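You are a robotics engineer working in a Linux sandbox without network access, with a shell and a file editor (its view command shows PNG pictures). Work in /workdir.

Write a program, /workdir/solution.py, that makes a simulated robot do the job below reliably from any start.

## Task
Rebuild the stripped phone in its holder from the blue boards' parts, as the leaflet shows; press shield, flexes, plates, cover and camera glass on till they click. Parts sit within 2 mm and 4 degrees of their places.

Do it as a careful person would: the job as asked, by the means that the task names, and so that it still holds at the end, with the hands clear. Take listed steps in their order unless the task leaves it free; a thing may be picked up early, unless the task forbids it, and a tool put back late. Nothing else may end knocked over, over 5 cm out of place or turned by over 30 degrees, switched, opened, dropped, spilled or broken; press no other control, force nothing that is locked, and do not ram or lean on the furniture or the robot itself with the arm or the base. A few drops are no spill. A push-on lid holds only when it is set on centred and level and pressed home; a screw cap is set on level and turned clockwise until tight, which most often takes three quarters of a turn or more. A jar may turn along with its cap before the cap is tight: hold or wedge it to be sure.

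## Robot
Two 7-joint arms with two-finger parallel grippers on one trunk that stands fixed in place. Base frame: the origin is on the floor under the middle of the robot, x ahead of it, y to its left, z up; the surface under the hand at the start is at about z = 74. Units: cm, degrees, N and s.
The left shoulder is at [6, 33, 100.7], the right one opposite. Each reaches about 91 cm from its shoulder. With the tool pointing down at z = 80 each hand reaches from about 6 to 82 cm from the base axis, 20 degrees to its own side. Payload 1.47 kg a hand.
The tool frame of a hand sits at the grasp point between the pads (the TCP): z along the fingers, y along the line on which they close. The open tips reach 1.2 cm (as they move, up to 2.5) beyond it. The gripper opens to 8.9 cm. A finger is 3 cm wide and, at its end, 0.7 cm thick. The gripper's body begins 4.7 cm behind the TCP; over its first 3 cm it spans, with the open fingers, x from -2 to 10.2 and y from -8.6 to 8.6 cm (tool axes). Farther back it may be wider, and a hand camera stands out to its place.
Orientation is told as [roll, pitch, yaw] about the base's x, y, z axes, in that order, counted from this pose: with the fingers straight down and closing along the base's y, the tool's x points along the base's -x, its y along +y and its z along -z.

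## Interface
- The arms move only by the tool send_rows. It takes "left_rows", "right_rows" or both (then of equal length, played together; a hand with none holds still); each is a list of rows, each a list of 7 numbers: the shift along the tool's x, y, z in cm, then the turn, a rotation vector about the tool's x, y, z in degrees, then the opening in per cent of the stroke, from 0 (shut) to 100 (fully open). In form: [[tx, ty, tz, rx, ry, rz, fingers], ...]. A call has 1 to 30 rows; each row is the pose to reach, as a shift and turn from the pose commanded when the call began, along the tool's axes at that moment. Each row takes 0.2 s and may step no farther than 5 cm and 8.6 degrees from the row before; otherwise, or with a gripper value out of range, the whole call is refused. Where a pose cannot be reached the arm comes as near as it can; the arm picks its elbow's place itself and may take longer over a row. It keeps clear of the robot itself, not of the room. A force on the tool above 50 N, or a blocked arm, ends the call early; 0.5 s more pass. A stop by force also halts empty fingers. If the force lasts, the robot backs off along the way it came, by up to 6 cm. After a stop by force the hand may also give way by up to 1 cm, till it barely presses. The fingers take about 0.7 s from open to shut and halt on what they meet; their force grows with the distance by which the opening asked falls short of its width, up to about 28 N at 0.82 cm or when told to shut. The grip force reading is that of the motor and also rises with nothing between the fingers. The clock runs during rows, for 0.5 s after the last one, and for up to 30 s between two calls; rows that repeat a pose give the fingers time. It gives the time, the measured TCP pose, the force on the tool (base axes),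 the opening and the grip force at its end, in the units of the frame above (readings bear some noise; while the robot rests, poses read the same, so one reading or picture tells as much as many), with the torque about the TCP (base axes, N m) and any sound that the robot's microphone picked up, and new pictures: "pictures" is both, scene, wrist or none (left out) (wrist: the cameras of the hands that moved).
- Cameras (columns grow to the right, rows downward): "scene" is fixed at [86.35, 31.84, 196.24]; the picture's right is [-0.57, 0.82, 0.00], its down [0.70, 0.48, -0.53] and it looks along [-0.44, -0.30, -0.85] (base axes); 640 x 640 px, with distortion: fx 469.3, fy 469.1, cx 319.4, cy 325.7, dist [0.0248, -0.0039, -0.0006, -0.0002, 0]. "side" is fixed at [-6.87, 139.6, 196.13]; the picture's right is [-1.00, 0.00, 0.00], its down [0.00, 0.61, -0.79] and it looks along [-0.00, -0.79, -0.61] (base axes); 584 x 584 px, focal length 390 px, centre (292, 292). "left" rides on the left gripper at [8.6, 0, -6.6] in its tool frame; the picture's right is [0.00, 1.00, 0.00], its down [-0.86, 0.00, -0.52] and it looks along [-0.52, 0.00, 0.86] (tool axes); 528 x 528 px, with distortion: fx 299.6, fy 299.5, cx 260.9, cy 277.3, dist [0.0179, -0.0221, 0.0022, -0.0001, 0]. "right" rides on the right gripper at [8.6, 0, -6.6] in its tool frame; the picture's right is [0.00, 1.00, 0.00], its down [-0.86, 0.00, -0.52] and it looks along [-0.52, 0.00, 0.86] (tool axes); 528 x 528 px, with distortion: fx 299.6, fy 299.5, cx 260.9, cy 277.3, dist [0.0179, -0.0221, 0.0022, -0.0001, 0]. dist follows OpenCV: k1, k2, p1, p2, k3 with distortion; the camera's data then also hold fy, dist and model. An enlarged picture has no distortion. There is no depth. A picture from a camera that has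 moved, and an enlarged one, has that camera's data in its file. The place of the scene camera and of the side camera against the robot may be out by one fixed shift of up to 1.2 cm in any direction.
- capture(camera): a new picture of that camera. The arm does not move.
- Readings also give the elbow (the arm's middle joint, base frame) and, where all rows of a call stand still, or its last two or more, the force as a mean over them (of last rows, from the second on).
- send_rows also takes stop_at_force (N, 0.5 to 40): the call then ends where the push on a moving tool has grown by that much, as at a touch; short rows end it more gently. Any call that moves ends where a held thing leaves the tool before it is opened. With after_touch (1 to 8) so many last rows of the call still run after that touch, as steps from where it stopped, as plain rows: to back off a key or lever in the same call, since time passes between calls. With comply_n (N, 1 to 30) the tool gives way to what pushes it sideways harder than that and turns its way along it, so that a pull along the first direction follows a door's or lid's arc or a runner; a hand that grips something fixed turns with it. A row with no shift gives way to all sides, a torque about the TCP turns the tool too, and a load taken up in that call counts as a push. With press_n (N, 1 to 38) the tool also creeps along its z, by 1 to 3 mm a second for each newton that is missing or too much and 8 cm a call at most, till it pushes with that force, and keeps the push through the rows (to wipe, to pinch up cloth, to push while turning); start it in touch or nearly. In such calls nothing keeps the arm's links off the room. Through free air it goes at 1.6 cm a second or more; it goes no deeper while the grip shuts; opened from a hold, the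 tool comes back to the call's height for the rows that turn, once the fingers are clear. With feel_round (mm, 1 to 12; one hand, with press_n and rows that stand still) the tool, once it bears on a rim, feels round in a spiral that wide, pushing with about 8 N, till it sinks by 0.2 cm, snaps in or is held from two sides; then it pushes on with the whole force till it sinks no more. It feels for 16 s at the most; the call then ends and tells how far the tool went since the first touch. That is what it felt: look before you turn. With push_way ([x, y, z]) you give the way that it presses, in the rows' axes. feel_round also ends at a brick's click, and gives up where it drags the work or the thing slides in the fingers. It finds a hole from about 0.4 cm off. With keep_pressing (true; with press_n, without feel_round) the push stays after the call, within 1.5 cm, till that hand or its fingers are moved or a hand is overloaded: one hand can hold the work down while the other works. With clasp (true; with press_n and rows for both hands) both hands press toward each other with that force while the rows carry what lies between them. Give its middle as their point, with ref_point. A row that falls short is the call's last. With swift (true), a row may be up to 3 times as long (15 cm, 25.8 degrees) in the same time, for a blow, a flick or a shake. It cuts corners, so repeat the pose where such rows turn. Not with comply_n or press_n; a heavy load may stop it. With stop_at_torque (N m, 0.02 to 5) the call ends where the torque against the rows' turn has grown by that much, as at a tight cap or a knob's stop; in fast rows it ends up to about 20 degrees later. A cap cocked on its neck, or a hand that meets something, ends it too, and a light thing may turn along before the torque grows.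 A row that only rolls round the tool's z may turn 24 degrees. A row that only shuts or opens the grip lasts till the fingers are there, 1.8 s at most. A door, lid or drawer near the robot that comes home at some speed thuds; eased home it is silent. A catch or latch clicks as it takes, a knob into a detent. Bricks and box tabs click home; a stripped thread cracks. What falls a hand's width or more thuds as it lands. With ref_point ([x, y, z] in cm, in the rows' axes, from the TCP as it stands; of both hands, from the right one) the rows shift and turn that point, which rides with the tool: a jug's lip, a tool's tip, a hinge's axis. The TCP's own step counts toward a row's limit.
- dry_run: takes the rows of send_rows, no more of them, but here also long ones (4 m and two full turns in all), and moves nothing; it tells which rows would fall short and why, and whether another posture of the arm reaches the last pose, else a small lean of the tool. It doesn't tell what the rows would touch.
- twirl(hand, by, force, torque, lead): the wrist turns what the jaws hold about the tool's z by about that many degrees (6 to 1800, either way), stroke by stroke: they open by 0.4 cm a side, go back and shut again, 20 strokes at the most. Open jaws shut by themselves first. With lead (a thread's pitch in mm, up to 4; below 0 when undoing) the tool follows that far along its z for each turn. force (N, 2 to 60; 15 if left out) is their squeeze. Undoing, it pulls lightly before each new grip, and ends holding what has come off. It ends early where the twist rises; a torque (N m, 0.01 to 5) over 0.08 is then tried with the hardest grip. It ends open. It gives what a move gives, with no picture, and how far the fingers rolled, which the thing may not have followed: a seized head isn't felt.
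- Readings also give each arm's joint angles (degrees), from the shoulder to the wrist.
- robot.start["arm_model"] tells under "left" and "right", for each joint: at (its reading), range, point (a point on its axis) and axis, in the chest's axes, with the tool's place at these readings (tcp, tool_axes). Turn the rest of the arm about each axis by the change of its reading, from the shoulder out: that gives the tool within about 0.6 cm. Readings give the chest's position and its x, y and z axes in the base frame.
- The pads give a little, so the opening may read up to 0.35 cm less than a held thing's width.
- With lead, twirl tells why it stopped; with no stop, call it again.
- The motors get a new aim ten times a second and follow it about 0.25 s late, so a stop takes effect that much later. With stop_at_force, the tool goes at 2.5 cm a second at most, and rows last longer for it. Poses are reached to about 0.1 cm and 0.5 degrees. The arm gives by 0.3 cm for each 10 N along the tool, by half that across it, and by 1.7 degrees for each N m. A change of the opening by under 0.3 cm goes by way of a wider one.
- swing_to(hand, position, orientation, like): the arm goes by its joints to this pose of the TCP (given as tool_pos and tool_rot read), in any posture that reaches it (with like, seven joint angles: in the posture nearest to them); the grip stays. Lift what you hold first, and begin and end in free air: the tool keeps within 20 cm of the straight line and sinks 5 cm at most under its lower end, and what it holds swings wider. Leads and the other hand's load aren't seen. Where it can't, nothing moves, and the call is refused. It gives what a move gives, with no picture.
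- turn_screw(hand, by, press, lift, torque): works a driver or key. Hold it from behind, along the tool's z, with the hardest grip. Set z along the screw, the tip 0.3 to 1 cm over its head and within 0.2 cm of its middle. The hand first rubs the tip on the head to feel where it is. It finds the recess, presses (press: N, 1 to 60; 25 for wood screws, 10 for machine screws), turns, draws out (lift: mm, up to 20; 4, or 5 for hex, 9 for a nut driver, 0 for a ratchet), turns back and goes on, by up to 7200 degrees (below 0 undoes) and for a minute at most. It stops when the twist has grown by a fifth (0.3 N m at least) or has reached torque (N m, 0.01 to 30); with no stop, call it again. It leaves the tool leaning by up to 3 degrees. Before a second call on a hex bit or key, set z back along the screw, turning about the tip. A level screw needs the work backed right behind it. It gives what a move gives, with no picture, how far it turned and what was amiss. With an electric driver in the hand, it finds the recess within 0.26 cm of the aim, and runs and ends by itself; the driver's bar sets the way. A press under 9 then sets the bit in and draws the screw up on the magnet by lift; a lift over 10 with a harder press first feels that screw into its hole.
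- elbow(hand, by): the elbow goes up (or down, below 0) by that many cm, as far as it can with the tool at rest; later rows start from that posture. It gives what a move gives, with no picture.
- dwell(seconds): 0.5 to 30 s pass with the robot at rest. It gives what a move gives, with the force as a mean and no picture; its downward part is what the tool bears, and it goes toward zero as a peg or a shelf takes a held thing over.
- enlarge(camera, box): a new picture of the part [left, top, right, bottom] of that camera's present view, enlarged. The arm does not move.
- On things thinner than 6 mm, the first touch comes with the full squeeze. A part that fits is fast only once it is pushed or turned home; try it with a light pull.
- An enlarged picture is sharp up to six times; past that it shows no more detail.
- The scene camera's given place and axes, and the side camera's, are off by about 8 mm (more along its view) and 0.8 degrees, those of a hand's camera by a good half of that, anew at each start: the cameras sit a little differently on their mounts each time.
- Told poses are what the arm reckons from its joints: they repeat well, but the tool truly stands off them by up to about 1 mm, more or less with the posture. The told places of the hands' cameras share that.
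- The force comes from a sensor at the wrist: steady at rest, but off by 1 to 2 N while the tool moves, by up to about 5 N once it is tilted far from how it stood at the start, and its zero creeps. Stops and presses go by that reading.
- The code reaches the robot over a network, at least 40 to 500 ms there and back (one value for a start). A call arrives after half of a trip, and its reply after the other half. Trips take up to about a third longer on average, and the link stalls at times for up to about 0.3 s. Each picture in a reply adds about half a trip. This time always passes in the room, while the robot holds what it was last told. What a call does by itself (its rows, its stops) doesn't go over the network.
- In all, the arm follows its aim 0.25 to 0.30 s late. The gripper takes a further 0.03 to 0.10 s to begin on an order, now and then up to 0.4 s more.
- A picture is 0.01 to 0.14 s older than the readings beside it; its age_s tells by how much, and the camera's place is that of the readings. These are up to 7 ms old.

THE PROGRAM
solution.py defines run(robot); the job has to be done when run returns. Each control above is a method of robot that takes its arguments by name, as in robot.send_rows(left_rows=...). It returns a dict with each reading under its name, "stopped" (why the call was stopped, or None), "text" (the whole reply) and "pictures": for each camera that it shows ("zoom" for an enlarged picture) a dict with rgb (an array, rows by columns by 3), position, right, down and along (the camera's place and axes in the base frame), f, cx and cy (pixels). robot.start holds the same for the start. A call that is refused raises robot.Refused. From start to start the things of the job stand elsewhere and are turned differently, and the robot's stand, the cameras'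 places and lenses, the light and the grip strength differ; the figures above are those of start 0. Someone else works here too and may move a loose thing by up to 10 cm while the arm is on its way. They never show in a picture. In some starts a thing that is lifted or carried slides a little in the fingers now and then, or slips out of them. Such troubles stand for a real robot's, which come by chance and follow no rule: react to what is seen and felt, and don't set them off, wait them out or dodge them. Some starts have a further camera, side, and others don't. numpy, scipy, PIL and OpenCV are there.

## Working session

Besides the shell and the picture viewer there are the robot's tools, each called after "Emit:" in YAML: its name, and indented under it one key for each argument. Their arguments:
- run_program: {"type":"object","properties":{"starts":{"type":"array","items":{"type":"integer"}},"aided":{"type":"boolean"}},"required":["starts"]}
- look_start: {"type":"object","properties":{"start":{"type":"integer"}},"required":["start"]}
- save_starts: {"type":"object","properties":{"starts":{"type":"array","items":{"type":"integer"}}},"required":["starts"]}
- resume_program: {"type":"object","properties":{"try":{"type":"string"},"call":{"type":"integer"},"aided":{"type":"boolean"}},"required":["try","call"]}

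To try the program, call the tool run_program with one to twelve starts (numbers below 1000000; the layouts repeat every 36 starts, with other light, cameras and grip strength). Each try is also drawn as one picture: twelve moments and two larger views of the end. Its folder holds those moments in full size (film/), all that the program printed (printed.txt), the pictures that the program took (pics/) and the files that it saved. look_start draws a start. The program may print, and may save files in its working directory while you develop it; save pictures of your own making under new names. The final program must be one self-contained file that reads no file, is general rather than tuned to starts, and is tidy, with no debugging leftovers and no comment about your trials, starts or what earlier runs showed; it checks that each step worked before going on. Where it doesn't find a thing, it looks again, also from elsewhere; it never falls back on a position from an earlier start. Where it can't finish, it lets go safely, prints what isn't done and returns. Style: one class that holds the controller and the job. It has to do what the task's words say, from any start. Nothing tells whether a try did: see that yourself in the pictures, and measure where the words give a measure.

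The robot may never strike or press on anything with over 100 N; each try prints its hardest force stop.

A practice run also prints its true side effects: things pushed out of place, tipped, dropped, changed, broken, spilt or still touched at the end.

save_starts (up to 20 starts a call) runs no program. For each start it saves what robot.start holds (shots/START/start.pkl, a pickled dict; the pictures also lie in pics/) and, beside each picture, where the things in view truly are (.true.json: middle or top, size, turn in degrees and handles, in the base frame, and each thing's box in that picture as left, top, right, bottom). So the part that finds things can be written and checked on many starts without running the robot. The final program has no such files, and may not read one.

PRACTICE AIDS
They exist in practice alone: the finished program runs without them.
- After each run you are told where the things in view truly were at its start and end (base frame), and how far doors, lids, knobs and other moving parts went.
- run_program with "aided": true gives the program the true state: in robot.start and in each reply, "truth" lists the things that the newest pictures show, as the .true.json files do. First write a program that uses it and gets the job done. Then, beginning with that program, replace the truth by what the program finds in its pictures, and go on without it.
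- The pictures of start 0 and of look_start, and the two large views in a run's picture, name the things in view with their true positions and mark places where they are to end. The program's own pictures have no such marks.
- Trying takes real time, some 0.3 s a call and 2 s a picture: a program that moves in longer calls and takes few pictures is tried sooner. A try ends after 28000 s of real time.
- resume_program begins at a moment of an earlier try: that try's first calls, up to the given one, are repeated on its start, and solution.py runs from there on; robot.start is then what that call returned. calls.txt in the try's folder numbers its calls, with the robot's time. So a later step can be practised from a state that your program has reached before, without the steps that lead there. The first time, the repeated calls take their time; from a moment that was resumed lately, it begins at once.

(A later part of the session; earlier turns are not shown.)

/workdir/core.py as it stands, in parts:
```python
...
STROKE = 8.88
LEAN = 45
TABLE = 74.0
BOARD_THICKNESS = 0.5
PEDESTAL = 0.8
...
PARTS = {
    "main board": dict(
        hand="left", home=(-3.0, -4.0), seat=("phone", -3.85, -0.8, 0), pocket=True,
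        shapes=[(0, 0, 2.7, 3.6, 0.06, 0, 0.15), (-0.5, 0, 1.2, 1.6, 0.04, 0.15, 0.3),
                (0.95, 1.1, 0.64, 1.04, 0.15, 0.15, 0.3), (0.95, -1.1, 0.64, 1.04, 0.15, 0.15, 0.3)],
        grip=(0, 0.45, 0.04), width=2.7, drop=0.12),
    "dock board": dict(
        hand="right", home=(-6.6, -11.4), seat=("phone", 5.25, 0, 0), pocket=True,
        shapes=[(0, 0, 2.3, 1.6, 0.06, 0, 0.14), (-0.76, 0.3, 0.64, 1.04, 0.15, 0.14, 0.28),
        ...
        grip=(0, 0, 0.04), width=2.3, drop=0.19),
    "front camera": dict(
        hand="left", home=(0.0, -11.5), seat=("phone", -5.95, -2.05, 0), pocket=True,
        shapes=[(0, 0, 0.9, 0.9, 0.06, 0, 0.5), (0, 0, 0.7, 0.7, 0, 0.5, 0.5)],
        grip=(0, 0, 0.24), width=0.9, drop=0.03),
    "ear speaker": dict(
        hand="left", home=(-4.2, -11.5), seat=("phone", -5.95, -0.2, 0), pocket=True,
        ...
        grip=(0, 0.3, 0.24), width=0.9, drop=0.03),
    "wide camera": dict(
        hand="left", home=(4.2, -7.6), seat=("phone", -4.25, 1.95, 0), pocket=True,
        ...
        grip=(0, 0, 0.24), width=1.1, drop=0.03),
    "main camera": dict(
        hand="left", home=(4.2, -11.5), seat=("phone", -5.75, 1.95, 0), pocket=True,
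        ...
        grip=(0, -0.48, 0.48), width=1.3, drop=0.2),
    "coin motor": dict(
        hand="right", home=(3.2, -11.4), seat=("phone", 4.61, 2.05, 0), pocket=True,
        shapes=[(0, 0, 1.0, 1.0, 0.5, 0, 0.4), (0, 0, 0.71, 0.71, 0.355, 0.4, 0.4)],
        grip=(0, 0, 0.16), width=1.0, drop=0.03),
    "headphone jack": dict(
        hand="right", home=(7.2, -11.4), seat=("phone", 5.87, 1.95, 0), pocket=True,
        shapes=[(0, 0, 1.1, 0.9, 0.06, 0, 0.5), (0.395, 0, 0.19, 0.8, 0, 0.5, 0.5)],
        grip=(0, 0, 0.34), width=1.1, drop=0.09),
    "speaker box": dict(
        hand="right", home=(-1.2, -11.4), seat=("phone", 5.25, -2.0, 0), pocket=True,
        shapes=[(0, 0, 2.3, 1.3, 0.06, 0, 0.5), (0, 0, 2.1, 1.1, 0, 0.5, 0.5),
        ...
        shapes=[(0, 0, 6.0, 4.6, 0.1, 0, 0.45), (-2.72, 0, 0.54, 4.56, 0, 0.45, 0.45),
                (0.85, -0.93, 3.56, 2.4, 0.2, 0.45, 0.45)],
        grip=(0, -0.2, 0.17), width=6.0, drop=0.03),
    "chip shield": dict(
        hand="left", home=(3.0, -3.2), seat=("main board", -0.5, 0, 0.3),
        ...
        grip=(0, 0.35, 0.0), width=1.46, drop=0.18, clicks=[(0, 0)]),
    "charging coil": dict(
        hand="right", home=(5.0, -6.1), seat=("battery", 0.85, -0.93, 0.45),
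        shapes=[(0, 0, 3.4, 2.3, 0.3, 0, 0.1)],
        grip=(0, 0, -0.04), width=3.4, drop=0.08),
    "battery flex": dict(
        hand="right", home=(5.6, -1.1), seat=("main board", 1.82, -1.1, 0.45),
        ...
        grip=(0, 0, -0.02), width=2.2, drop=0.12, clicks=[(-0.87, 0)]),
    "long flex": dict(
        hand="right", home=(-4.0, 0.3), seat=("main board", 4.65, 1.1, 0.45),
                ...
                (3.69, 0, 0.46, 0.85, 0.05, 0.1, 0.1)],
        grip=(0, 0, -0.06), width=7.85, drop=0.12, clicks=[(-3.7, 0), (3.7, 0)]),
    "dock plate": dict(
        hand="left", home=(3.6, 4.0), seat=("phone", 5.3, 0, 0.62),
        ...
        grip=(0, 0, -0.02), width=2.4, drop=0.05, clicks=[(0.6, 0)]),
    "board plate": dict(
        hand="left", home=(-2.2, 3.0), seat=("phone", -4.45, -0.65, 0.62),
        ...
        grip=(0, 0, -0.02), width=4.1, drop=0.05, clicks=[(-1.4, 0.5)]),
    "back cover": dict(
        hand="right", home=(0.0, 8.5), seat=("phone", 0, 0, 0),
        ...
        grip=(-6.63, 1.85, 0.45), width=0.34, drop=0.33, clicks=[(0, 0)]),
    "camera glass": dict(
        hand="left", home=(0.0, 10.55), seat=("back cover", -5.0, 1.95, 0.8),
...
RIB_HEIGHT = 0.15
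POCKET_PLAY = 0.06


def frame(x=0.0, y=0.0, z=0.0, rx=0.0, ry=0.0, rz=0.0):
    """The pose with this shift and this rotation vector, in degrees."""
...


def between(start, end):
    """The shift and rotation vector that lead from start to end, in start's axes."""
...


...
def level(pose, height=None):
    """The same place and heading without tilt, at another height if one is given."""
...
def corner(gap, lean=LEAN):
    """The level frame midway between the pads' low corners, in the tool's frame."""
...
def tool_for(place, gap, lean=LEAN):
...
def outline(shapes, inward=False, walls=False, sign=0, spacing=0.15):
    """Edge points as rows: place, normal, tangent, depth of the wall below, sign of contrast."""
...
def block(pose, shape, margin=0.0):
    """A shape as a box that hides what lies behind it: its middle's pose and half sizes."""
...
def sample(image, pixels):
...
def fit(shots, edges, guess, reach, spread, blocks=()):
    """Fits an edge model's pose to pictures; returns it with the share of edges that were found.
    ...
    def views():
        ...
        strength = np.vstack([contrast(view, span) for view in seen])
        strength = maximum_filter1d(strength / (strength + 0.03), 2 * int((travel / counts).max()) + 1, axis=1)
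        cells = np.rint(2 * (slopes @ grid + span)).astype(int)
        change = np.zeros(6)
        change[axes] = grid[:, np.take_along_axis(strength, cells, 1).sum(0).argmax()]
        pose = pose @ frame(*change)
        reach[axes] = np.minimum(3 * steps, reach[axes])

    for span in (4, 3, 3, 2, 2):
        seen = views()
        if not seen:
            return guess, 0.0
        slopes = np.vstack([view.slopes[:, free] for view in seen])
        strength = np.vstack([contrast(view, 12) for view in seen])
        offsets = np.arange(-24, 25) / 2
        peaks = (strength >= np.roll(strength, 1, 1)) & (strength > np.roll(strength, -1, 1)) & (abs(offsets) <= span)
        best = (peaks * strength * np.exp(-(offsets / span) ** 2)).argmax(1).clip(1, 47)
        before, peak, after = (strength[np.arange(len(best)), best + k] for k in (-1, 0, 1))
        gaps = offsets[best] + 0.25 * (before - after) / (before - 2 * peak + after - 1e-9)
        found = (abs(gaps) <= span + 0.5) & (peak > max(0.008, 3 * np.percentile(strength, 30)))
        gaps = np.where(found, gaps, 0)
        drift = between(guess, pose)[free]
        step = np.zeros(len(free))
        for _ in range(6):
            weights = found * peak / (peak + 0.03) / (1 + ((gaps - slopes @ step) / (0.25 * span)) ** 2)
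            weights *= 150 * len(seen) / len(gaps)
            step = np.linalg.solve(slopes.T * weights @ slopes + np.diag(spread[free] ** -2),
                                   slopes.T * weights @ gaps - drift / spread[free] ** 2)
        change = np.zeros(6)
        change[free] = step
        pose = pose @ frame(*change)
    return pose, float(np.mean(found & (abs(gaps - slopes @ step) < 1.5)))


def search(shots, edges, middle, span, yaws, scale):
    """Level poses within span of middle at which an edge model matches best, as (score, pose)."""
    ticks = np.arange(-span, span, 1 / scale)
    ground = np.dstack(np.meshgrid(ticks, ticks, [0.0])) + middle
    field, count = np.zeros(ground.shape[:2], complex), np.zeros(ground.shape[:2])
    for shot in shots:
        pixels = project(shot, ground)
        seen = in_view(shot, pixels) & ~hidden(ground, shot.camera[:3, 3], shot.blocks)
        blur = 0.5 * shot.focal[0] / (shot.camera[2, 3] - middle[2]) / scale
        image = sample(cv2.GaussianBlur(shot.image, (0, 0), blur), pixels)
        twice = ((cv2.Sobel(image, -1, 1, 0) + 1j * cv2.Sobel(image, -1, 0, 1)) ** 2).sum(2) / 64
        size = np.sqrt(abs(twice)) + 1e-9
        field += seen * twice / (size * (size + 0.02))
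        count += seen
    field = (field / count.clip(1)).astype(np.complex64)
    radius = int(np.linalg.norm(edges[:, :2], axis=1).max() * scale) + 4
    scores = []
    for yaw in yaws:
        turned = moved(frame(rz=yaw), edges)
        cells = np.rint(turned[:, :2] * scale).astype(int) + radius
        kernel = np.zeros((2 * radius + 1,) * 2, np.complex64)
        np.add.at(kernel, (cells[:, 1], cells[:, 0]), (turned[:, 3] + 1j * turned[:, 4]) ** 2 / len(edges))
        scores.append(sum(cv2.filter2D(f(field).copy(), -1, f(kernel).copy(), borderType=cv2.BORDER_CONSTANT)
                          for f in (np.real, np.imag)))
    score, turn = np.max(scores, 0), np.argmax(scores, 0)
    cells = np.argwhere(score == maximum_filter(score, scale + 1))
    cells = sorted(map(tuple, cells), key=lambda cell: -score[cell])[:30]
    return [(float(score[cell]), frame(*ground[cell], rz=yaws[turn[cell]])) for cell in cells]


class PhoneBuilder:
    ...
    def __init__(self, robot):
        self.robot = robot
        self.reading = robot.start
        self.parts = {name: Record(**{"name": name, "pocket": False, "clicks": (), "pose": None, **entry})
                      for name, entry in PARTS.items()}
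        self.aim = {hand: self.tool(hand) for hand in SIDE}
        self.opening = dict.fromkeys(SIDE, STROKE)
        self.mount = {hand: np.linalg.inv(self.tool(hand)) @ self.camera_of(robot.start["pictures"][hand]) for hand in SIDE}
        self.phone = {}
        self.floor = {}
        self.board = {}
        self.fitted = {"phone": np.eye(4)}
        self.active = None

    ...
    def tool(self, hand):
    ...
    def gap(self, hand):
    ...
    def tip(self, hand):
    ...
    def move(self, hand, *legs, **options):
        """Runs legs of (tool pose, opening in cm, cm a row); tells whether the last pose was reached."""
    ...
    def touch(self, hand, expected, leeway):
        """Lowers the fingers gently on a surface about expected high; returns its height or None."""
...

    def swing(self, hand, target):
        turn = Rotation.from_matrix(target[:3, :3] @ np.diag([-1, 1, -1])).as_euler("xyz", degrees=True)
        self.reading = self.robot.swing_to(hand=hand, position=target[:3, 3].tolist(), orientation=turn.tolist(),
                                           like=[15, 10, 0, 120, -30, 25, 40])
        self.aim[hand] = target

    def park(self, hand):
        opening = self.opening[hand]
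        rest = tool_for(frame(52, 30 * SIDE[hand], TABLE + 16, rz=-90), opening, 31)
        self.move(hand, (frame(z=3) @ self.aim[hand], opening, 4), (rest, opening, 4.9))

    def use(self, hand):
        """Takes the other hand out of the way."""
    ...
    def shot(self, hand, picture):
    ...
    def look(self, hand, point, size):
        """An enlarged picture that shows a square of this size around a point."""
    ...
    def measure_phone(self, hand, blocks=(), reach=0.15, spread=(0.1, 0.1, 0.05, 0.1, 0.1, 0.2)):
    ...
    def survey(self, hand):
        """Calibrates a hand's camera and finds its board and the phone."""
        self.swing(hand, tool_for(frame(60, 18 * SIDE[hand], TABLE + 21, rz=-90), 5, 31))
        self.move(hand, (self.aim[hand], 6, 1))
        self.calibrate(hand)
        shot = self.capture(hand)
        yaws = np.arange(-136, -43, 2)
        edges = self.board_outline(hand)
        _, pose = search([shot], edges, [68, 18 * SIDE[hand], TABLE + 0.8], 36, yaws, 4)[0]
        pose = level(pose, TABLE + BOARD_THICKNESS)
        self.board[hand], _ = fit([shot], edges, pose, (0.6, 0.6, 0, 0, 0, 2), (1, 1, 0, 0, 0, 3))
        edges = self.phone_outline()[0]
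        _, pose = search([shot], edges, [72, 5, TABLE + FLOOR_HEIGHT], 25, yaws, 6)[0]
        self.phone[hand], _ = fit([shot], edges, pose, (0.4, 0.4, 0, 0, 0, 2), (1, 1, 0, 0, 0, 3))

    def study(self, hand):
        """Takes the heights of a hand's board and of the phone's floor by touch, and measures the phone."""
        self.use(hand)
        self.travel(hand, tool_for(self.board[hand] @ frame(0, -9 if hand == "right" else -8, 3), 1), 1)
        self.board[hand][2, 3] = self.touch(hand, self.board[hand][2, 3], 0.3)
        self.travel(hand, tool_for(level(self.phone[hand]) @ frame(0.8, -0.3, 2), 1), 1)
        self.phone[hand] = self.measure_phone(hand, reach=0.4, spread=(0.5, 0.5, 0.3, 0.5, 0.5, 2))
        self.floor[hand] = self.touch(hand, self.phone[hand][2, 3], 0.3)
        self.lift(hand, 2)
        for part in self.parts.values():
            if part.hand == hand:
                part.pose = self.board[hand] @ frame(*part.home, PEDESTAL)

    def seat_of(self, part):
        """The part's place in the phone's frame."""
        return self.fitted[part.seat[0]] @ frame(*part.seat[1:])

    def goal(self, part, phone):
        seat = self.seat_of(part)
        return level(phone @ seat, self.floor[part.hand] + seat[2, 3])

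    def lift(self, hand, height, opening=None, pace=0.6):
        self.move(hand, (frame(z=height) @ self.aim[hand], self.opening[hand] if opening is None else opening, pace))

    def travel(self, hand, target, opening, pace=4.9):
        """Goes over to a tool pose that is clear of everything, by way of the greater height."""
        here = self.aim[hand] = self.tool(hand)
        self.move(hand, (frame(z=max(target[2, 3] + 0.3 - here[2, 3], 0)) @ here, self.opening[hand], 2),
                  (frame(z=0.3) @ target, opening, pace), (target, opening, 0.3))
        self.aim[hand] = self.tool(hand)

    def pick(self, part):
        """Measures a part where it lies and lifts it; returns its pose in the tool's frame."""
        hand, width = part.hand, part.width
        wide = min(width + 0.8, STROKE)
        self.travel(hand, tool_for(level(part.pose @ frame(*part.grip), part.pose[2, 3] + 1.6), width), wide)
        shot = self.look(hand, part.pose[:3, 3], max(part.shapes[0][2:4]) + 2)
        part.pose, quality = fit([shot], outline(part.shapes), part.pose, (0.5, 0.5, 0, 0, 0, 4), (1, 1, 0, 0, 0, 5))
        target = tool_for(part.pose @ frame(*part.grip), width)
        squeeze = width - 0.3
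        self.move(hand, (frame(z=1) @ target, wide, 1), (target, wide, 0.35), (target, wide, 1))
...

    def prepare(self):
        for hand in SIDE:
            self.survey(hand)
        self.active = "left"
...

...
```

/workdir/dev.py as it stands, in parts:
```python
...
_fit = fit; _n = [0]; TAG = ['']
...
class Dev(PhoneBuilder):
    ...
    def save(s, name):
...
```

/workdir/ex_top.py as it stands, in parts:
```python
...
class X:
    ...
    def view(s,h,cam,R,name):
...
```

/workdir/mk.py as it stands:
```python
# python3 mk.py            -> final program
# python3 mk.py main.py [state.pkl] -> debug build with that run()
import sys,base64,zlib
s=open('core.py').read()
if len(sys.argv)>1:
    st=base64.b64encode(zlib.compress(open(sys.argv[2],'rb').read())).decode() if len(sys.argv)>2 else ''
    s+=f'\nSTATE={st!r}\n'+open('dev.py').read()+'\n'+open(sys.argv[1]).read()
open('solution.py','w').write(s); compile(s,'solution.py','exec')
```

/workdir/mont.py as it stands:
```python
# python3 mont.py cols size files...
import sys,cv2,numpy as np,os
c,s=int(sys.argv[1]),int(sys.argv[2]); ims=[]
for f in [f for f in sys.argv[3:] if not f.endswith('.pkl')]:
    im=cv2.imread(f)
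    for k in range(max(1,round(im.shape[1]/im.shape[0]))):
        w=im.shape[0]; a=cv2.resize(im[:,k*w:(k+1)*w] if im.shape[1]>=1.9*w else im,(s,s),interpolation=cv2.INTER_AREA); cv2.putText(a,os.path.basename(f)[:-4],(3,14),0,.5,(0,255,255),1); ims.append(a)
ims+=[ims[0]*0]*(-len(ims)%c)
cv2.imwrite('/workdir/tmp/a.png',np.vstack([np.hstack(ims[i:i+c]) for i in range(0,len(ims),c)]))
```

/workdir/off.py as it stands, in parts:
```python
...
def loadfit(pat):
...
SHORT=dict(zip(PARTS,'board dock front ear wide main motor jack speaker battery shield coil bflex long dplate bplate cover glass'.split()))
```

```bash
cd /workdir && cat > ev.py <<'E'
exec(open('off.py').read())
import re
def variant(sig,inset):
    def contrast(view, reach):
        offsets = np.arange(-2 * reach - 12, 2 * reach + 13) / 2
        line = view.pixels[:, None] + offsets[:, None] * view.across[:, None]
        profile = sum(sample(view.shot.image, line + k * view.along[:, None]) for k in (-3, -1.5, 0, 1.5, 3)) / 5
        slope = sig * gaussian_filter1d(profile, sig, axis=1, order=1)[:, 12:-12]
        signed = (view.sign[:, None] * slope.sum(2) / 1.7).clip(0)
        return np.where(view.sign[:, None] == 0, np.linalg.norm(slope, axis=2), signed)
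    return contrast
files=[]
for n in PARTS:
    fs=sorted(glob.glob('runs/014_start0/f*_'+n.replace(' ','_')+'.pkl'))
    if fs: files.append((n,fs[0],fs[1],fs[4]))
for sig,inset in ((2,0),(2,.02),(3,0),(3,.015),(4,0.015)):
    contrast=variant(sig,inset); out=[]
    for n,*fs in files:
        sh=[list(x) for x in PARTS[n]['shapes']]; sh[0][2]-=2*inset; sh[0][3]-=2*inset
        if sh[0][4]>.4: sh[0][4]-=inset
        o=SHORT[n]
        for k,f in enumerate(fs):
            shots,edges,guess,reach,spread,blocks,pose,q=loadfit(f)
            p,q=_fit(shots,outline(sh),guess,(.4,.4,0,0,0,4),(1,1,0,0,0,5),blocks)
            e=between(guess,p); o+=f' [{e[0]:.2f} {e[1]:.2f} {e[5]:.1f} q{q:.2f}]'
        out.append(o)
    print(sig,inset); print('\n'.join(out))
E
python3 ev.py
```

```text
2 0
board [-0.04 -0.02 -0.4 q1.00] [0.01 0.03 0.2 q0.88] [0.19 -0.03 -0.5 q0.87]
dock [-0.01 -0.02 0.1 q0.88] [0.03 -0.02 1.1 q0.78] [-0.10 -0.02 -1.5 q0.68]
front [0.02 0.01 -0.1 q1.00] [-0.01 0.01 -2.4 q0.79] [0.13 -0.02 -0.6 q0.83]
ear [-0.03 0.01 -0.1 q0.98] [-0.00 0.00 -0.2 q0.64] [-0.00 -0.01 -0.4 q0.70]
wide [-0.03 0.03 0.4 q0.83] [0.02 0.02 -0.8 q1.00] [-0.02 -0.00 -3.6 q0.79]
main [0.01 -0.03 -2.6 q0.73] [-0.23 -0.05 -0.1 q0.50] [0.01 0.01 0.1 q0.63]
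motor [0.00 -0.05 0.0 q0.80] [0.10 0.17 0.0 q0.20] [-0.02 0.21 -0.0 q0.15]
jack [0.01 -0.13 -0.6 q0.95] [0.02 -0.00 1.6 q0.92] [-0.00 0.02 -1.7 q0.81]
speaker [0.03 -0.17 -0.1 q0.93] [0.01 0.10 0.2 q0.89] [0.12 -0.02 1.8 q0.87]
battery [0.09 -0.03 -0.2 q0.88] [-0.01 -0.01 -0.1 q0.90] [0.09 0.09 0.0 q0.74]
2 0.02
board [-0.04 -0.02 -0.5 q0.65] [0.01 0.02 -0.0 q0.80] [0.18 -0.03 -0.8 q0.60]
dock [-0.00 -0.01 0.3 q0.68] [0.03 -0.02 1.5 q0.73] [-0.09 -0.01 -0.8 q0.49]
front [0.02 0.01 -0.2 q0.92] [-0.01 0.01 -2.5 q0.95] [0.14 -0.04 -0.7 q0.88]
ear [-0.03 0.01 -0.1 q0.81] [-0.00 0.00 -0.2 q0.60] [-0.01 -0.01 -0.0 q0.91]
wide [-0.04 0.02 0.4 q0.96] [0.02 0.01 1.8 q0.89] [-0.02 -0.01 0.2 q1.00]
main [0.01 -0.02 -0.1 q1.00] [-0.23 -0.06 -0.0 q0.27] [-0.02 -0.02 0.1 q0.35]
motor [0.01 -0.05 0.0 q1.00] [0.03 0.10 0.0 q0.19] [-0.12 0.35 -0.0 q0.30]
jack [0.02 -0.15 0.8 q0.73] [0.18 -0.00 0.7 q0.61] [0.00 -0.01 -1.2 q0.44]
speaker [0.03 -0.16 0.6 q0.91] [0.01 0.10 0.3 q0.86] [0.12 -0.03 1.7 q0.85]
battery [0.09 -0.04 0.0 q0.94] [-0.02 -0.00 0.2 q0.86] [0.09 0.03 0.1 q0.76]
3 0
board [-0.04 -0.02 -0.4 q1.00] [0.02 0.03 0.1 q0.89] [0.19 -0.03 -0.5 q0.87]
dock [-0.01 -0.02 0.1 q0.83] [0.03 -0.02 1.2 q0.78] [-0.09 -0.02 -1.5 q0.61]
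front [0.02 0.01 -0.2 q1.00] [-0.01 0.01 -2.5 q0.62] [0.14 -0.02 -0.5 q0.67]
ear [-0.03 0.01 -0.0 q0.98] [-0.00 0.00 -0.1 q0.64] [-0.00 -0.01 -0.3 q0.67]
wide [-0.04 0.03 1.3 q0.85] [0.02 0.02 -0.8 q1.00] [-0.02 -0.00 -3.7 q0.77]
main [0.01 -0.03 2.1 q0.73] [-0.19 -0.05 -0.2 q0.50] [0.01 0.01 0.1 q0.63]
motor [0.00 -0.05 0.0 q0.90] [0.27 0.12 0.0 q0.10] [-0.02 0.21 0.0 q0.17]
jack [0.01 -0.13 -0.4 q0.98] [0.18 0.05 1.0 q0.64] [-0.00 0.02 -1.8 q0.78]
speaker [0.03 -0.17 -0.1 q0.94] [0.02 0.10 0.3 q0.82] [0.12 -0.02 1.9 q0.76]
battery [0.09 -0.03 -0.2 q0.83] [-0.01 -0.01 -0.1 q0.86] [0.09 0.09 0.0 q0.74]
3 0.015
board [-0.04 -0.01 -0.5 q0.85] [0.02 0.03 0.2 q0.82] [0.19 -0.03 -0.8 q0.65]
dock [-0.00 -0.01 0.5 q0.70] [0.03 -0.02 1.4 q0.73] [-0.09 -0.02 -1.7 q0.52]
front [0.02 0.01 0.1 q0.75] [-0.01 0.01 -2.4 q0.88] [0.14 -0.03 -0.6 q0.78]
ear [-0.03 0.01 -0.1 q0.92] [-0.00 0.00 -0.1 q0.62] [-0.01 -0.01 0.1 q0.86]
wide [-0.03 0.02 0.9 q1.00] [0.02 0.01 1.7 q0.92] [-0.02 -0.00 0.3 q1.00]
main [0.01 -0.02 -0.2 q1.00] [-0.19 -0.05 -1.3 q0.52] [-0.02 -0.01 0.1 q0.33]
motor [0.01 -0.05 0.0 q1.00] [0.14 0.18 -0.0 q0.27] [-0.16 0.26 -0.0 q0.28]
jack [0.02 -0.15 0.5 q0.75] [0.18 0.06 0.6 q0.64] [0.01 -0.00 0.1 q0.50]
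speaker [0.03 -0.17 0.3 q0.92] [0.02 0.10 0.1 q0.77] [0.12 -0.02 1.5 q0.71]
battery [0.09 -0.03 -0.0 q0.82] [-0.01 0.00 -0.0 q0.83] [0.09 0.11 0.1 q0.59]
4 0.015
board [-0.04 -0.01 -0.8 q0.74] [0.02 0.03 0.1 q0.77] [0.19 -0.04 -0.8 q0.61]
dock [-0.00 -0.01 0.6 q0.61] [0.04 -0.02 1.4 q0.61] [-0.09 -0.03 -1.7 q0.53]
front [0.02 0.01 0.0 q0.75] [-0.01 0.01 -2.4 q0.85] [0.14 -0.02 -0.8 q0.70]
ear [-0.03 0.01 -0.1 q0.94] [-0.00 0.00 -0.1 q0.50] [-0.01 -0.01 -0.0 q0.86]
wide [-0.03 0.02 0.6 q1.00] [0.02 0.01 1.5 q0.92] [-0.02 -0.01 0.3 q1.00]
main [0.01 -0.02 -0.2 q1.00] [-0.07 -0.05 -1.3 q0.52] [-0.02 -0.01 0.1 q0.33]
motor [0.01 -0.05 0.0 q1.00] [0.12 0.10 0.0 q0.13] [-0.03 0.27 -0.0 q0.25]
jack [0.02 -0.15 0.3 q0.66] [0.02 -0.01 2.4 q0.82] [0.00 -0.00 -0.6 q0.50]
speaker [0.03 -0.16 0.4 q0.91] [0.02 0.10 0.1 q0.65] [0.12 -0.02 1.8 q0.65]
battery [0.09 -0.03 -0.0 q0.76] [-0.01 0.01 -0.1 q0.68] [0.09 0.11 0.1 q0.57]
```

```bash
cd /workdir && python3 - <<'E'
s=open('core.py').read()
a=s.index("    for span in (4, 3, 3, 2, 2):"); b=s.index("def search(")
s=s[:a]+'''    offsets = np.arange(-24, 25) / 2
    for band in (3, 2.5, 2, 2):
        seen = views()
        if not seen:
            return guess, 0.0
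        slopes = np.vstack([view.slopes for view in seen])
        grain = np.clip(BEVEL * abs(slopes[:, :2]).max(), 1, 3)
        slopes, span = slopes[:, free], band * grain
        strength = np.vstack([contrast(view, 12) for view in seen])
        peaks = (strength >= np.roll(strength, 1, 1)) & (strength > np.roll(strength, -1, 1)) & (abs(offsets) <= span)
        best = (peaks * strength * np.exp(-(offsets / span) ** 2)).argmax(1).clip(1, 47)
        before, peak, after = (strength[np.arange(len(best)), best + k] for k in (-1, 0, 1))
        gaps = offsets[best] + 0.25 * (before - after) / (before - 2 * peak + after - 1e-9)
        found = (abs(gaps) <= span + 0.5) & (peak > max(0.008, 3 * np.percentile(strength, 30)))
        gaps = np.where(found, gaps, 0)
        drift = between(guess, pose)[free]
        step = np.zeros(len(free))
        for _ in range(6):
            weights = found * peak / (peak + 0.03) / (1 + ((gaps - slopes @ step) / grain) ** 2)
            weights *= 150 * len(seen) / len(gaps) / grain ** 2
            step = np.linalg.solve(slopes.T * weights @ slopes + np.diag(spread[free] ** -2),
                                   slopes.T * weights @ gaps - drift / spread[free] ** 2)
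        change = np.zeros(6)
        change[free] = step
        pose = pose @ frame(*change)
    return pose, float(np.mean(found & (abs(gaps - slopes @ step) < 1.3 * grain)))


'''+s[b:]
s=s.replace("POCKET_PLAY = 0.06\n","POCKET_PLAY = 0.06\nBEVEL = 0.025\n")
open('core.py','w').write(s)
e=open('ev.py').read().replace("((2,0),(2,.02),(3,0),(3,.015),(4,0.015))","((2,0),(2,.008))")
open('ev.py','w').write(e)
E
python3 ev.py; cd runs/014_start0;  python3 ../../mont.py 4 450 f020*.jpg f025*.jpg f015*.jpg f018*.jpg f045*.jpg f028*.jpg f058*.jpg f030*.jpg
```

```text
2 0
board [-0.04 -0.02 -0.3 q1.00] [0.01 0.03 0.1 q0.95] [0.19 -0.04 -0.7 q0.95]
dock [-0.00 -0.02 0.1 q0.91] [0.03 -0.02 1.1 q0.81] [-0.10 -0.02 -1.2 q0.81]
front [0.02 0.01 -0.1 q1.00] [-0.01 0.01 -2.3 q0.95] [0.14 -0.03 -1.2 q0.95]
ear [-0.03 0.01 0.1 q1.00] [-0.00 0.00 0.1 q0.90] [-0.01 -0.01 -0.1 q0.91]
wide [-0.03 0.03 1.3 q0.98] [0.02 0.02 -0.7 q1.00] [-0.02 -0.01 0.2 q1.00]
main [0.01 -0.02 -0.0 q1.00] [-0.20 -0.05 -0.1 q0.54] [0.00 0.01 0.0 q0.63]
motor [0.00 -0.05 0.0 q1.00] [0.07 0.13 -0.0 q0.25] [-0.03 0.19 0.0 q0.28]
jack [0.01 -0.13 -0.8 q1.00] [0.02 0.02 -0.5 q1.00] [-0.00 0.01 -1.9 q0.81]
speaker [0.03 -0.17 0.1 q1.00] [0.01 0.10 0.3 q0.95] [0.12 -0.03 1.3 q0.99]
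battery [0.09 -0.03 -0.1 q0.91] [-0.02 -0.01 -0.0 q0.97] [0.09 0.08 0.1 q0.90]
2 0.008
board [-0.04 -0.02 -0.4 q0.98] [0.01 0.03 0.0 q0.96] [0.19 -0.04 -0.7 q0.92]
dock [-0.00 -0.02 0.1 q0.88] [0.03 -0.02 1.3 q0.81] [-0.09 -0.02 -1.2 q0.77]
front [0.02 0.01 -0.1 q1.00] [-0.01 0.01 -2.2 q0.90] [0.14 -0.03 -0.9 q0.97]
ear [-0.03 0.01 0.1 q1.00] [-0.00 0.00 0.1 q0.79] [-0.01 -0.01 -0.1 q0.91]
wide [-0.04 0.03 1.1 q1.00] [0.02 0.01 0.6 q1.00] [-0.02 -0.01 0.2 q1.00]
main [0.01 -0.02 -0.1 q1.00] [-0.20 -0.05 -0.1 q0.58] [0.00 0.01 0.0 q0.63]
motor [0.01 -0.05 0.0 q1.00] [0.11 0.18 -0.0 q0.31] [-0.16 0.25 -0.0 q0.28]
jack [0.01 -0.13 -0.6 q1.00] [0.18 0.05 0.8 q0.71] [-0.00 0.01 -2.1 q0.77]
speaker [0.03 -0.17 0.2 q1.00] [0.01 0.10 0.3 q0.95] [0.12 -0.03 1.5 q0.99]
battery [0.09 -0.03 -0.0 q0.97] [-0.02 -0.01 0.0 q0.97] [0.09 0.02 -0.0 q0.96]
```

View /workdir/tmp/a.png

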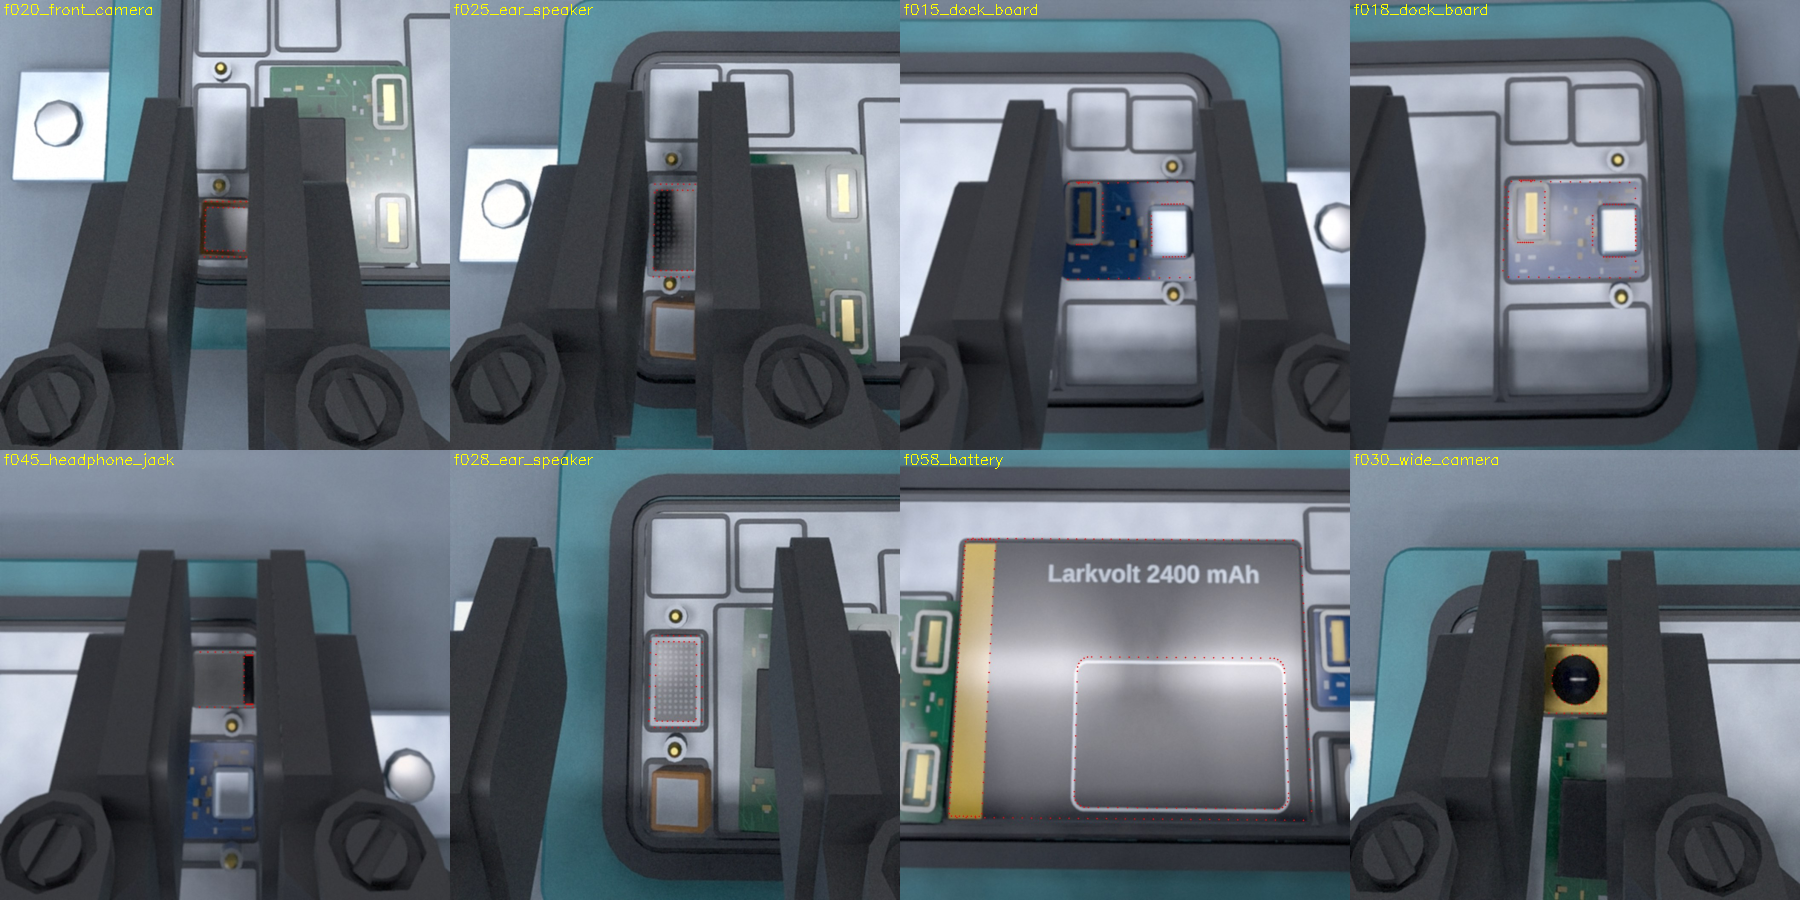

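```bash
cd /workdir && grep -A3 -B1 '^    down' runs/014_start0/printed.txt | grep -v '^  fit' | grep -v '^--' | cut -c1-110 | head -24
```

```text
#32 t56.4 l tip [74.076  2.114 75.839] yaw -89.6 tilt [ 0.1 -0.2] gap 2.68 6.2N F [1.9, -0.4, 2.2] 
    down [ 0.013 -0.045  0.171  0.302 -0.21   0.086]
#33 t57.8 l tip [74.122  2.164 75.843] yaw -89.6 tilt [ 0.1 -0.2] gap 2.81 0.1N F [1.4, -0.3, 1.5] 
#34 t59.6 l tip [73.94   2.167 77.534] yaw -89.6 tilt [ 0.1 -0.1] gap 4.8 0.0N F [1.8, -0.1, 1.2] 
#50 t81.5 r tip [74.606 -6.799 75.959] yaw -91.0 tilt [0.1 0.3] gap 2.24 4.4N F [-0.2, 0.1, -0.2] 
    down [ 0.055 -0.033  0.225  0.004  0.212 -0.193]
#51 t82.9 r tip [74.612 -6.809 75.963] yaw -91.0 tilt [0.1 0.3] gap 2.48 0.1N F [-0.1, 0.0, -0.2] 
#52 t84.7 r tip [74.561 -6.787 77.614] yaw -91.0 tilt [0.1 0.3] gap 4.48 0.0N F [0.0, 0.0, -0.2] 
#68 t105.5 l tip [72.447  4.25  76.14 ] yaw -90.0 tilt [ 0.3 -0. ] gap 0.92 7.2N F [1.9, 0.1, 3.4] 
    down [ 0.016 -0.047  0.13   0.    -0.07  -0.022]
#69 t106.9 l tip [72.425  4.213 76.086] yaw -90.0 tilt [0.2 0.1] gap 1.04 0.1N F [2.3, -0.1, 0.8] 
#70 t108.7 l tip [72.434  4.277 77.663] yaw -90.0 tilt [0.3 0.1] gap 3.04 0.2N F [1.4, -0.5, 1.0] 
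#85 t127.5 l tip [74.467  4.419 75.948] yaw -89.9 tilt [0.1 0.6] gap 0.92 7.4N F [2.8, -0.4, 3.3] 
    down [0.049 0.004 0.1   0.001 0.141 0.004]
#86 t129.0 l tip [74.376  4.449 75.863] yaw -89.9 tilt [0.  0.6] gap 1.08 0.7N F [2.2, -0.2, 1.7] 
#87 t130.8 l tip [74.349  4.492 77.52 ] yaw -90.0 tilt [0.  0.6] gap 3.04 0.1N F [2.0, -0.2, 1.2] 
#102 t148.8 l tip [76.321  2.76  75.874] yaw -89.5 tilt [0.1 0.3] gap 1.08 7.7N F [2.1, -0.6, 1.8] 
    down [ 0.09   0.006  0.073  0.2   -0.07   0.066]
#103 t150.3 l tip [76.305  2.79  75.835] yaw -89.5 tilt [-0.3  0.3] gap 1.28 0.0N F [1.9, -0.9, 1.2] 
#104 t152.1 l tip [76.318  2.84  77.408] yaw -89.5 tilt [-0.2  0.3] gap 3.28 0.0N F [2.0, -0.5, 1.5] 
#119 t170.6 l tip [76.024  4.299 76.305] yaw -90.2 tilt [0.  0.4] gap 1.0 0.1N F [1.8, -0.6, 1.3] 
    down [-0.027 -0.023  0.12   0.002  0.283 -0.372]
#120 t171.8 l tip [76.033  4.299 76.306] yaw -90.2 tilt [0.  0.4] gap 1.48 0.0N F [1.4, -0.3, 1.5] 
#121 t173.6 l tip [75.993  4.355 77.98 ] yaw -90.2 tilt [-0.1  0.1] gap 3.48 0.1N F [2.0, -0.5, 1.2] 
```

```bash
cd /workdir && python3 - <<'E'
import re
s=open('core.py').read()
def rep(a,b):
    global s
    assert s.count(a)==1,(a,s.count(a))
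    s=s.replace(a,b)
G={'main board':('(0, 0.45, -0.04)',0.18,'(-0.5, 0, 0.3)'),'dock board':('(0, 0, -0.04)',0.25,'(0.77, 0, 0.45)'),'front camera':('(0, 0, 0.22)',0.25,'(0, 0, 0.5)'),
'ear speaker':('(0, 0.3, 0.2)',0.25,'(0, 0, 0.45)'),'wide camera':('(0, 0, 0.24)',0.18,'(0, 0, 0.75)'),'main camera':('(0, -0.48, 0.36)',0.66,'(0, 0, 0.75)'),
'coin motor':('(0, 0, 0.06)',0.18,'(0, 0, 0.4)'),'headphone jack':('(0, 0, 0.26)',0.43,'(0, 0, 0.5)'),'speaker box':('(0, 0, 0.22)',0.25,'(0, 0, 0.5)'),'battery':('(0, -0.2, 0.15)',0.18,'(0, 0, 0.45)'),
'chip shield':('(0, 0.35, -0.08)',0.18,'(0, 0, 0.12)'),'charging coil':('(0, 0, -0.06)',0.06,'(0, 0, 0.1)'),'battery flex':('(0, 0, -0.06)',0.05,'(-0.87, 0, 0.1)'),'long flex':('(0, 0, -0.08)',0.05,'(-3.7, 0, 0.1), (3.7, 0, 0.1)'),
'dock plate':('(0, 0, -0.05)',0.0,'(0.3, 0, 0.16)'),'board plate':('(0, 0, -0.05)',0.0,'(-1.0, 0.4, 0.16)'),'back cover':('(-6.63, 1.92, 0.5)',0.78,'(0, 0, 0.93)'),'camera glass':('(0, 0, 0.1)',0.16,'(0, 0, 0.34)')}
CL=('chip shield','battery flex','long flex','dock plate','board plate','back cover','camera glass')
for n,(g,c,t) in G.items():
    i=s.index(f'    "{n}": dict('); m=re.compile(r'grip=\([^)]*\), width=([\d.]+), drop=[^\n]*').search(s,i)
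    s=s[:m.start()]+f'grip={g}, width={m.group(1)}, clear={c}, spots=[{t}]'+(', clicks=True' if n in CL else '')+'),'+s[m.end():]
rep('"clicks": ()','"clicks": False')
rep("(0.85, -0.93, 3.56, 2.4, 0.2, 0.45, 0.45)],","(0.85, -0.93, 3.56, 2.4, 0.2, 0.45, 0.45), (0.85, -0.93, 3.44, 2.28, 0.16, 0.45, 0.45)],")
rep("home=(7.2, -11.4)","home=(7.2, -11.5)"); rep("home=(-1.2, -11.4)","home=(-1.2, -11.5)"); rep("home=(3.2, -11.4)","home=(3.2, -11.5)"); rep("home=(-6.6, -11.4)","home=(-6.6, -11.5)")
a=s.index("    def swing("); b=s.index("    def park(")
s=s[:a]+'''    def swing(self, hand, target, like):
        turn = Rotation.from_matrix(target[:3, :3] @ np.diag([-1, 1, -1])).as_euler("xyz", degrees=True)
        self.reading = self.robot.swing_to(hand=hand, position=target[:3, 3].tolist(), orientation=turn.tolist(), like=list(like))
        self.aim[hand] = target

    def lift(self, hand, height, opening=None, pace=0.6):
        self.move(hand, (frame(z=height) @ self.aim[hand], self.opening[hand] if opening is None else opening, pace))

    def travel(self, hand, target, opening, pace=4.9):
        """Goes over to a tool pose by way of the greater height; the last swing sheds what the rows have strayed."""
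        here = self.aim[hand]
        rise = max(target[2, 3] - here[2, 3], 0)
        legs = [(frame(z=rise) @ here, self.opening[hand], 2)] if rise > 0.2 else []
        if not self.move(hand, *legs, (target, opening, pace)):
            return False
        self.swing(hand, target, self.reading[hand + "_joint angles"])
        return True

'''+s[b:]
rep("TABLE + 21, rz=-90), 5, 31))","TABLE + 21, rz=-90), 5, 31), POSTURE)")
rep("LEAN = 45\n","LEAN = 45\nPOSTURE = (15, 10, 0, 120, -30, 25, 40)\n")
a=s.index("    def study("); b=s.index("    def prepare(")
s=s[:a]+'''    def study(self, hand):
        """Takes the heights of a hand's board and of the phone's floor by touch, and measures the phone."""
        self.use(hand)
        self.travel(hand, tool_for(self.board[hand] @ frame(0, -9 if hand == "right" else -8, 3), 1), 1)
        self.board[hand][2, 3] = self.touch(hand, self.board[hand][2, 3], 0.3)
        self.travel(hand, tool_for(level(self.phone[hand]) @ frame(0.8, -0.3, 1.6), 1), 1)
        pose = self.phone[hand] = self.measure_phone(hand, reach=0.4, spread=(0.5, 0.5, 0.3, 0.5, 0.5, 2))
        self.floor[hand] = self.touch(hand, pose[2, 3], 0.3) - pose[2, 3]
        self.lift(hand, 2)
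        for part in self.parts.values():
            if part.hand == hand:
                part.pose = self.board[hand] @ frame(*part.home, PEDESTAL)

    def seat_of(self, part):
        """The part's place in the phone's frame."""
        return self.fitted[part.seat[0]] @ frame(*part.seat[1:])

    def felt(self, hand, pose):
        """A pose seen in the phone, made level and set to the height at which the fingers meet it."""
        return level(frame(z=self.floor[hand]) @ pose)

    def goal(self, part, phone):
        return self.felt(part.hand, phone @ self.seat_of(part))

    def holds(self, part):
        return abs(self.gap(part.hand) - part.width) < 0.2 and self.reading[part.hand + "_gripper_force"] > 2.5

    def pick(self, part):
        """Measures a part where it lies and lifts it; returns its pose in the tool's frame."""
        hand, width = part.hand, part.width
        wide = min(width + 0.7, STROKE)
        self.travel(hand, tool_for(level(part.pose @ frame(*part.grip), part.pose[2, 3] + 1.6), width), wide)
        shot = self.look(hand, part.pose[:3, 3], max(part.shapes[0][2:4]) + 2)
        part.pose, quality = fit([shot], outline(part.shapes), part.pose, (0.5, 0.5, 0, 0, 0, 2), (1, 1, 0, 0, 0, 0.5))
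        target = tool_for(part.pose @ frame(*part.grip), width)
        squeeze = width - 0.3
        self.move(hand, (frame(z=1) @ target, wide, 1), (target, wide, 0.5), (target, wide, 1), (target, squeeze, 1))
        held = np.linalg.inv(self.tool(hand)) @ part.pose
        print("    grip", between(part.pose, self.tip(hand)))
        self.move(hand, (frame(z=0.3) @ target, squeeze, 0.3), (frame(z=1.8) @ target, squeeze, 0.8))
        return held if self.holds(part) else None

    def place(self, part, held):
        hand, squeeze = part.hand, self.opening[part.hand]
        hover = 1.2 - part.shapes[0][5] - 0.6 * self.seat_of(part)[2, 3]
        self.travel(hand, frame(z=hover) @ self.goal(part, self.phone[hand]) @ np.linalg.inv(held), squeeze, 3)
        shot = self.look(hand, (self.tool(hand) @ held)[:3, 3], max(part.shapes[0][2:4]) + 2)
        pose, quality = fit([shot], outline(part.shapes), shot.tool @ held, (0.1, 0.3, 0, 0, 0, 1), (0.1, 0.3, 0, 0, 0, 0.3))
        held = np.linalg.inv(shot.tool) @ pose
        phone = self.measure_phone(hand, [block(pose, part.shapes[0], 0.05)])
        goal = self.goal(part, phone)
        drop = max(part.clear - (np.linalg.inv(held) @ corner(part.width))[2, 3], 0.02)
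        target = frame(z=drop) @ goal @ np.linalg.inv(held)
        self.move(hand, (frame(z=0.4) @ target, squeeze, 0.4), (target, squeeze, 0.2))
        print("    down", between(goal, self.tool(hand) @ held), round(drop, 2))
        ajar = part.width + 0.4
        self.move(hand, (target, ajar, 1), (frame(z=1.0) @ target, ajar, 0.5), (frame(z=1.3) @ target, min(ajar + 1.5, STROKE), 1))

    def inspect(self, part):
        hand = part.hand
        seat = self.seat_of(part)
        phone = self.measure_phone(hand)
        shot = self.look(hand, (phone @ seat)[:3, 3], max(part.shapes[0][2:4]) + 2)
        pose, quality = fit([shot], outline(part.shapes), phone @ seat, (0.3, 0.3, 0, 0, 0, 4), (0.2, 0.2, 0, 0, 0, 3))
        self.fitted[part.name] = level(np.linalg.inv(phone) @ pose, seat[2, 3])
        part.pose = self.felt(hand, pose)
        return between(phone @ seat, pose)

    def fit_part(self, part):
        self.use(part.hand)
        held = self.pick(part)
        if held is None:
            print("LOST", part.name)
            return False
        self.place(part, held)
        self.inspect(part)
        return True

'''+s[b:]
open('core.py','w').write(s)
E
cat > m1.py <<'E'
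class X(Dev):
    def feel(s,part):
        h=part.hand
        for spot in part.spots:
            p=part.pose@frame(*spot)
            s.travel(h,tool_for(frame(z=.8)@p,0.1),0.1); z=s.touch(h,p[2,3]+.1,.35); print('HEIGHT',part.name,None if z is None else round(z-p[2,3],3))
            if part.clicks and z is not None:
                f0=s.reading[h+'_ft_force'][2]
                for k in range(12):
                    s.lift(h,-.1); print('   PRESS',round(s.tip(h)[2,3]-p[2,3],3),s.reading[h+'_ft_force'])
                    if s.reading[h+'_ft_force'][2]-f0>(24 if 'cover' in part.name else 16) or 'click' in s.reading['text']: break
                s.lift(h,1.2); z=s.touch(h,p[2,3]+.05,.3); print('HEIGHT2',part.name,None if z is None else round(z-p[2,3],3))
            s.lift(h,1.2)
def run(robot):
    b=X(robot); b.prepare()
    for n in list(PARTS)[:14]:
        if b.fit_part(b.parts[n]): b.feel(b.parts[n])
    b.save('end')
E
python3 mk.py m1.py
```

```text
(no output)
```

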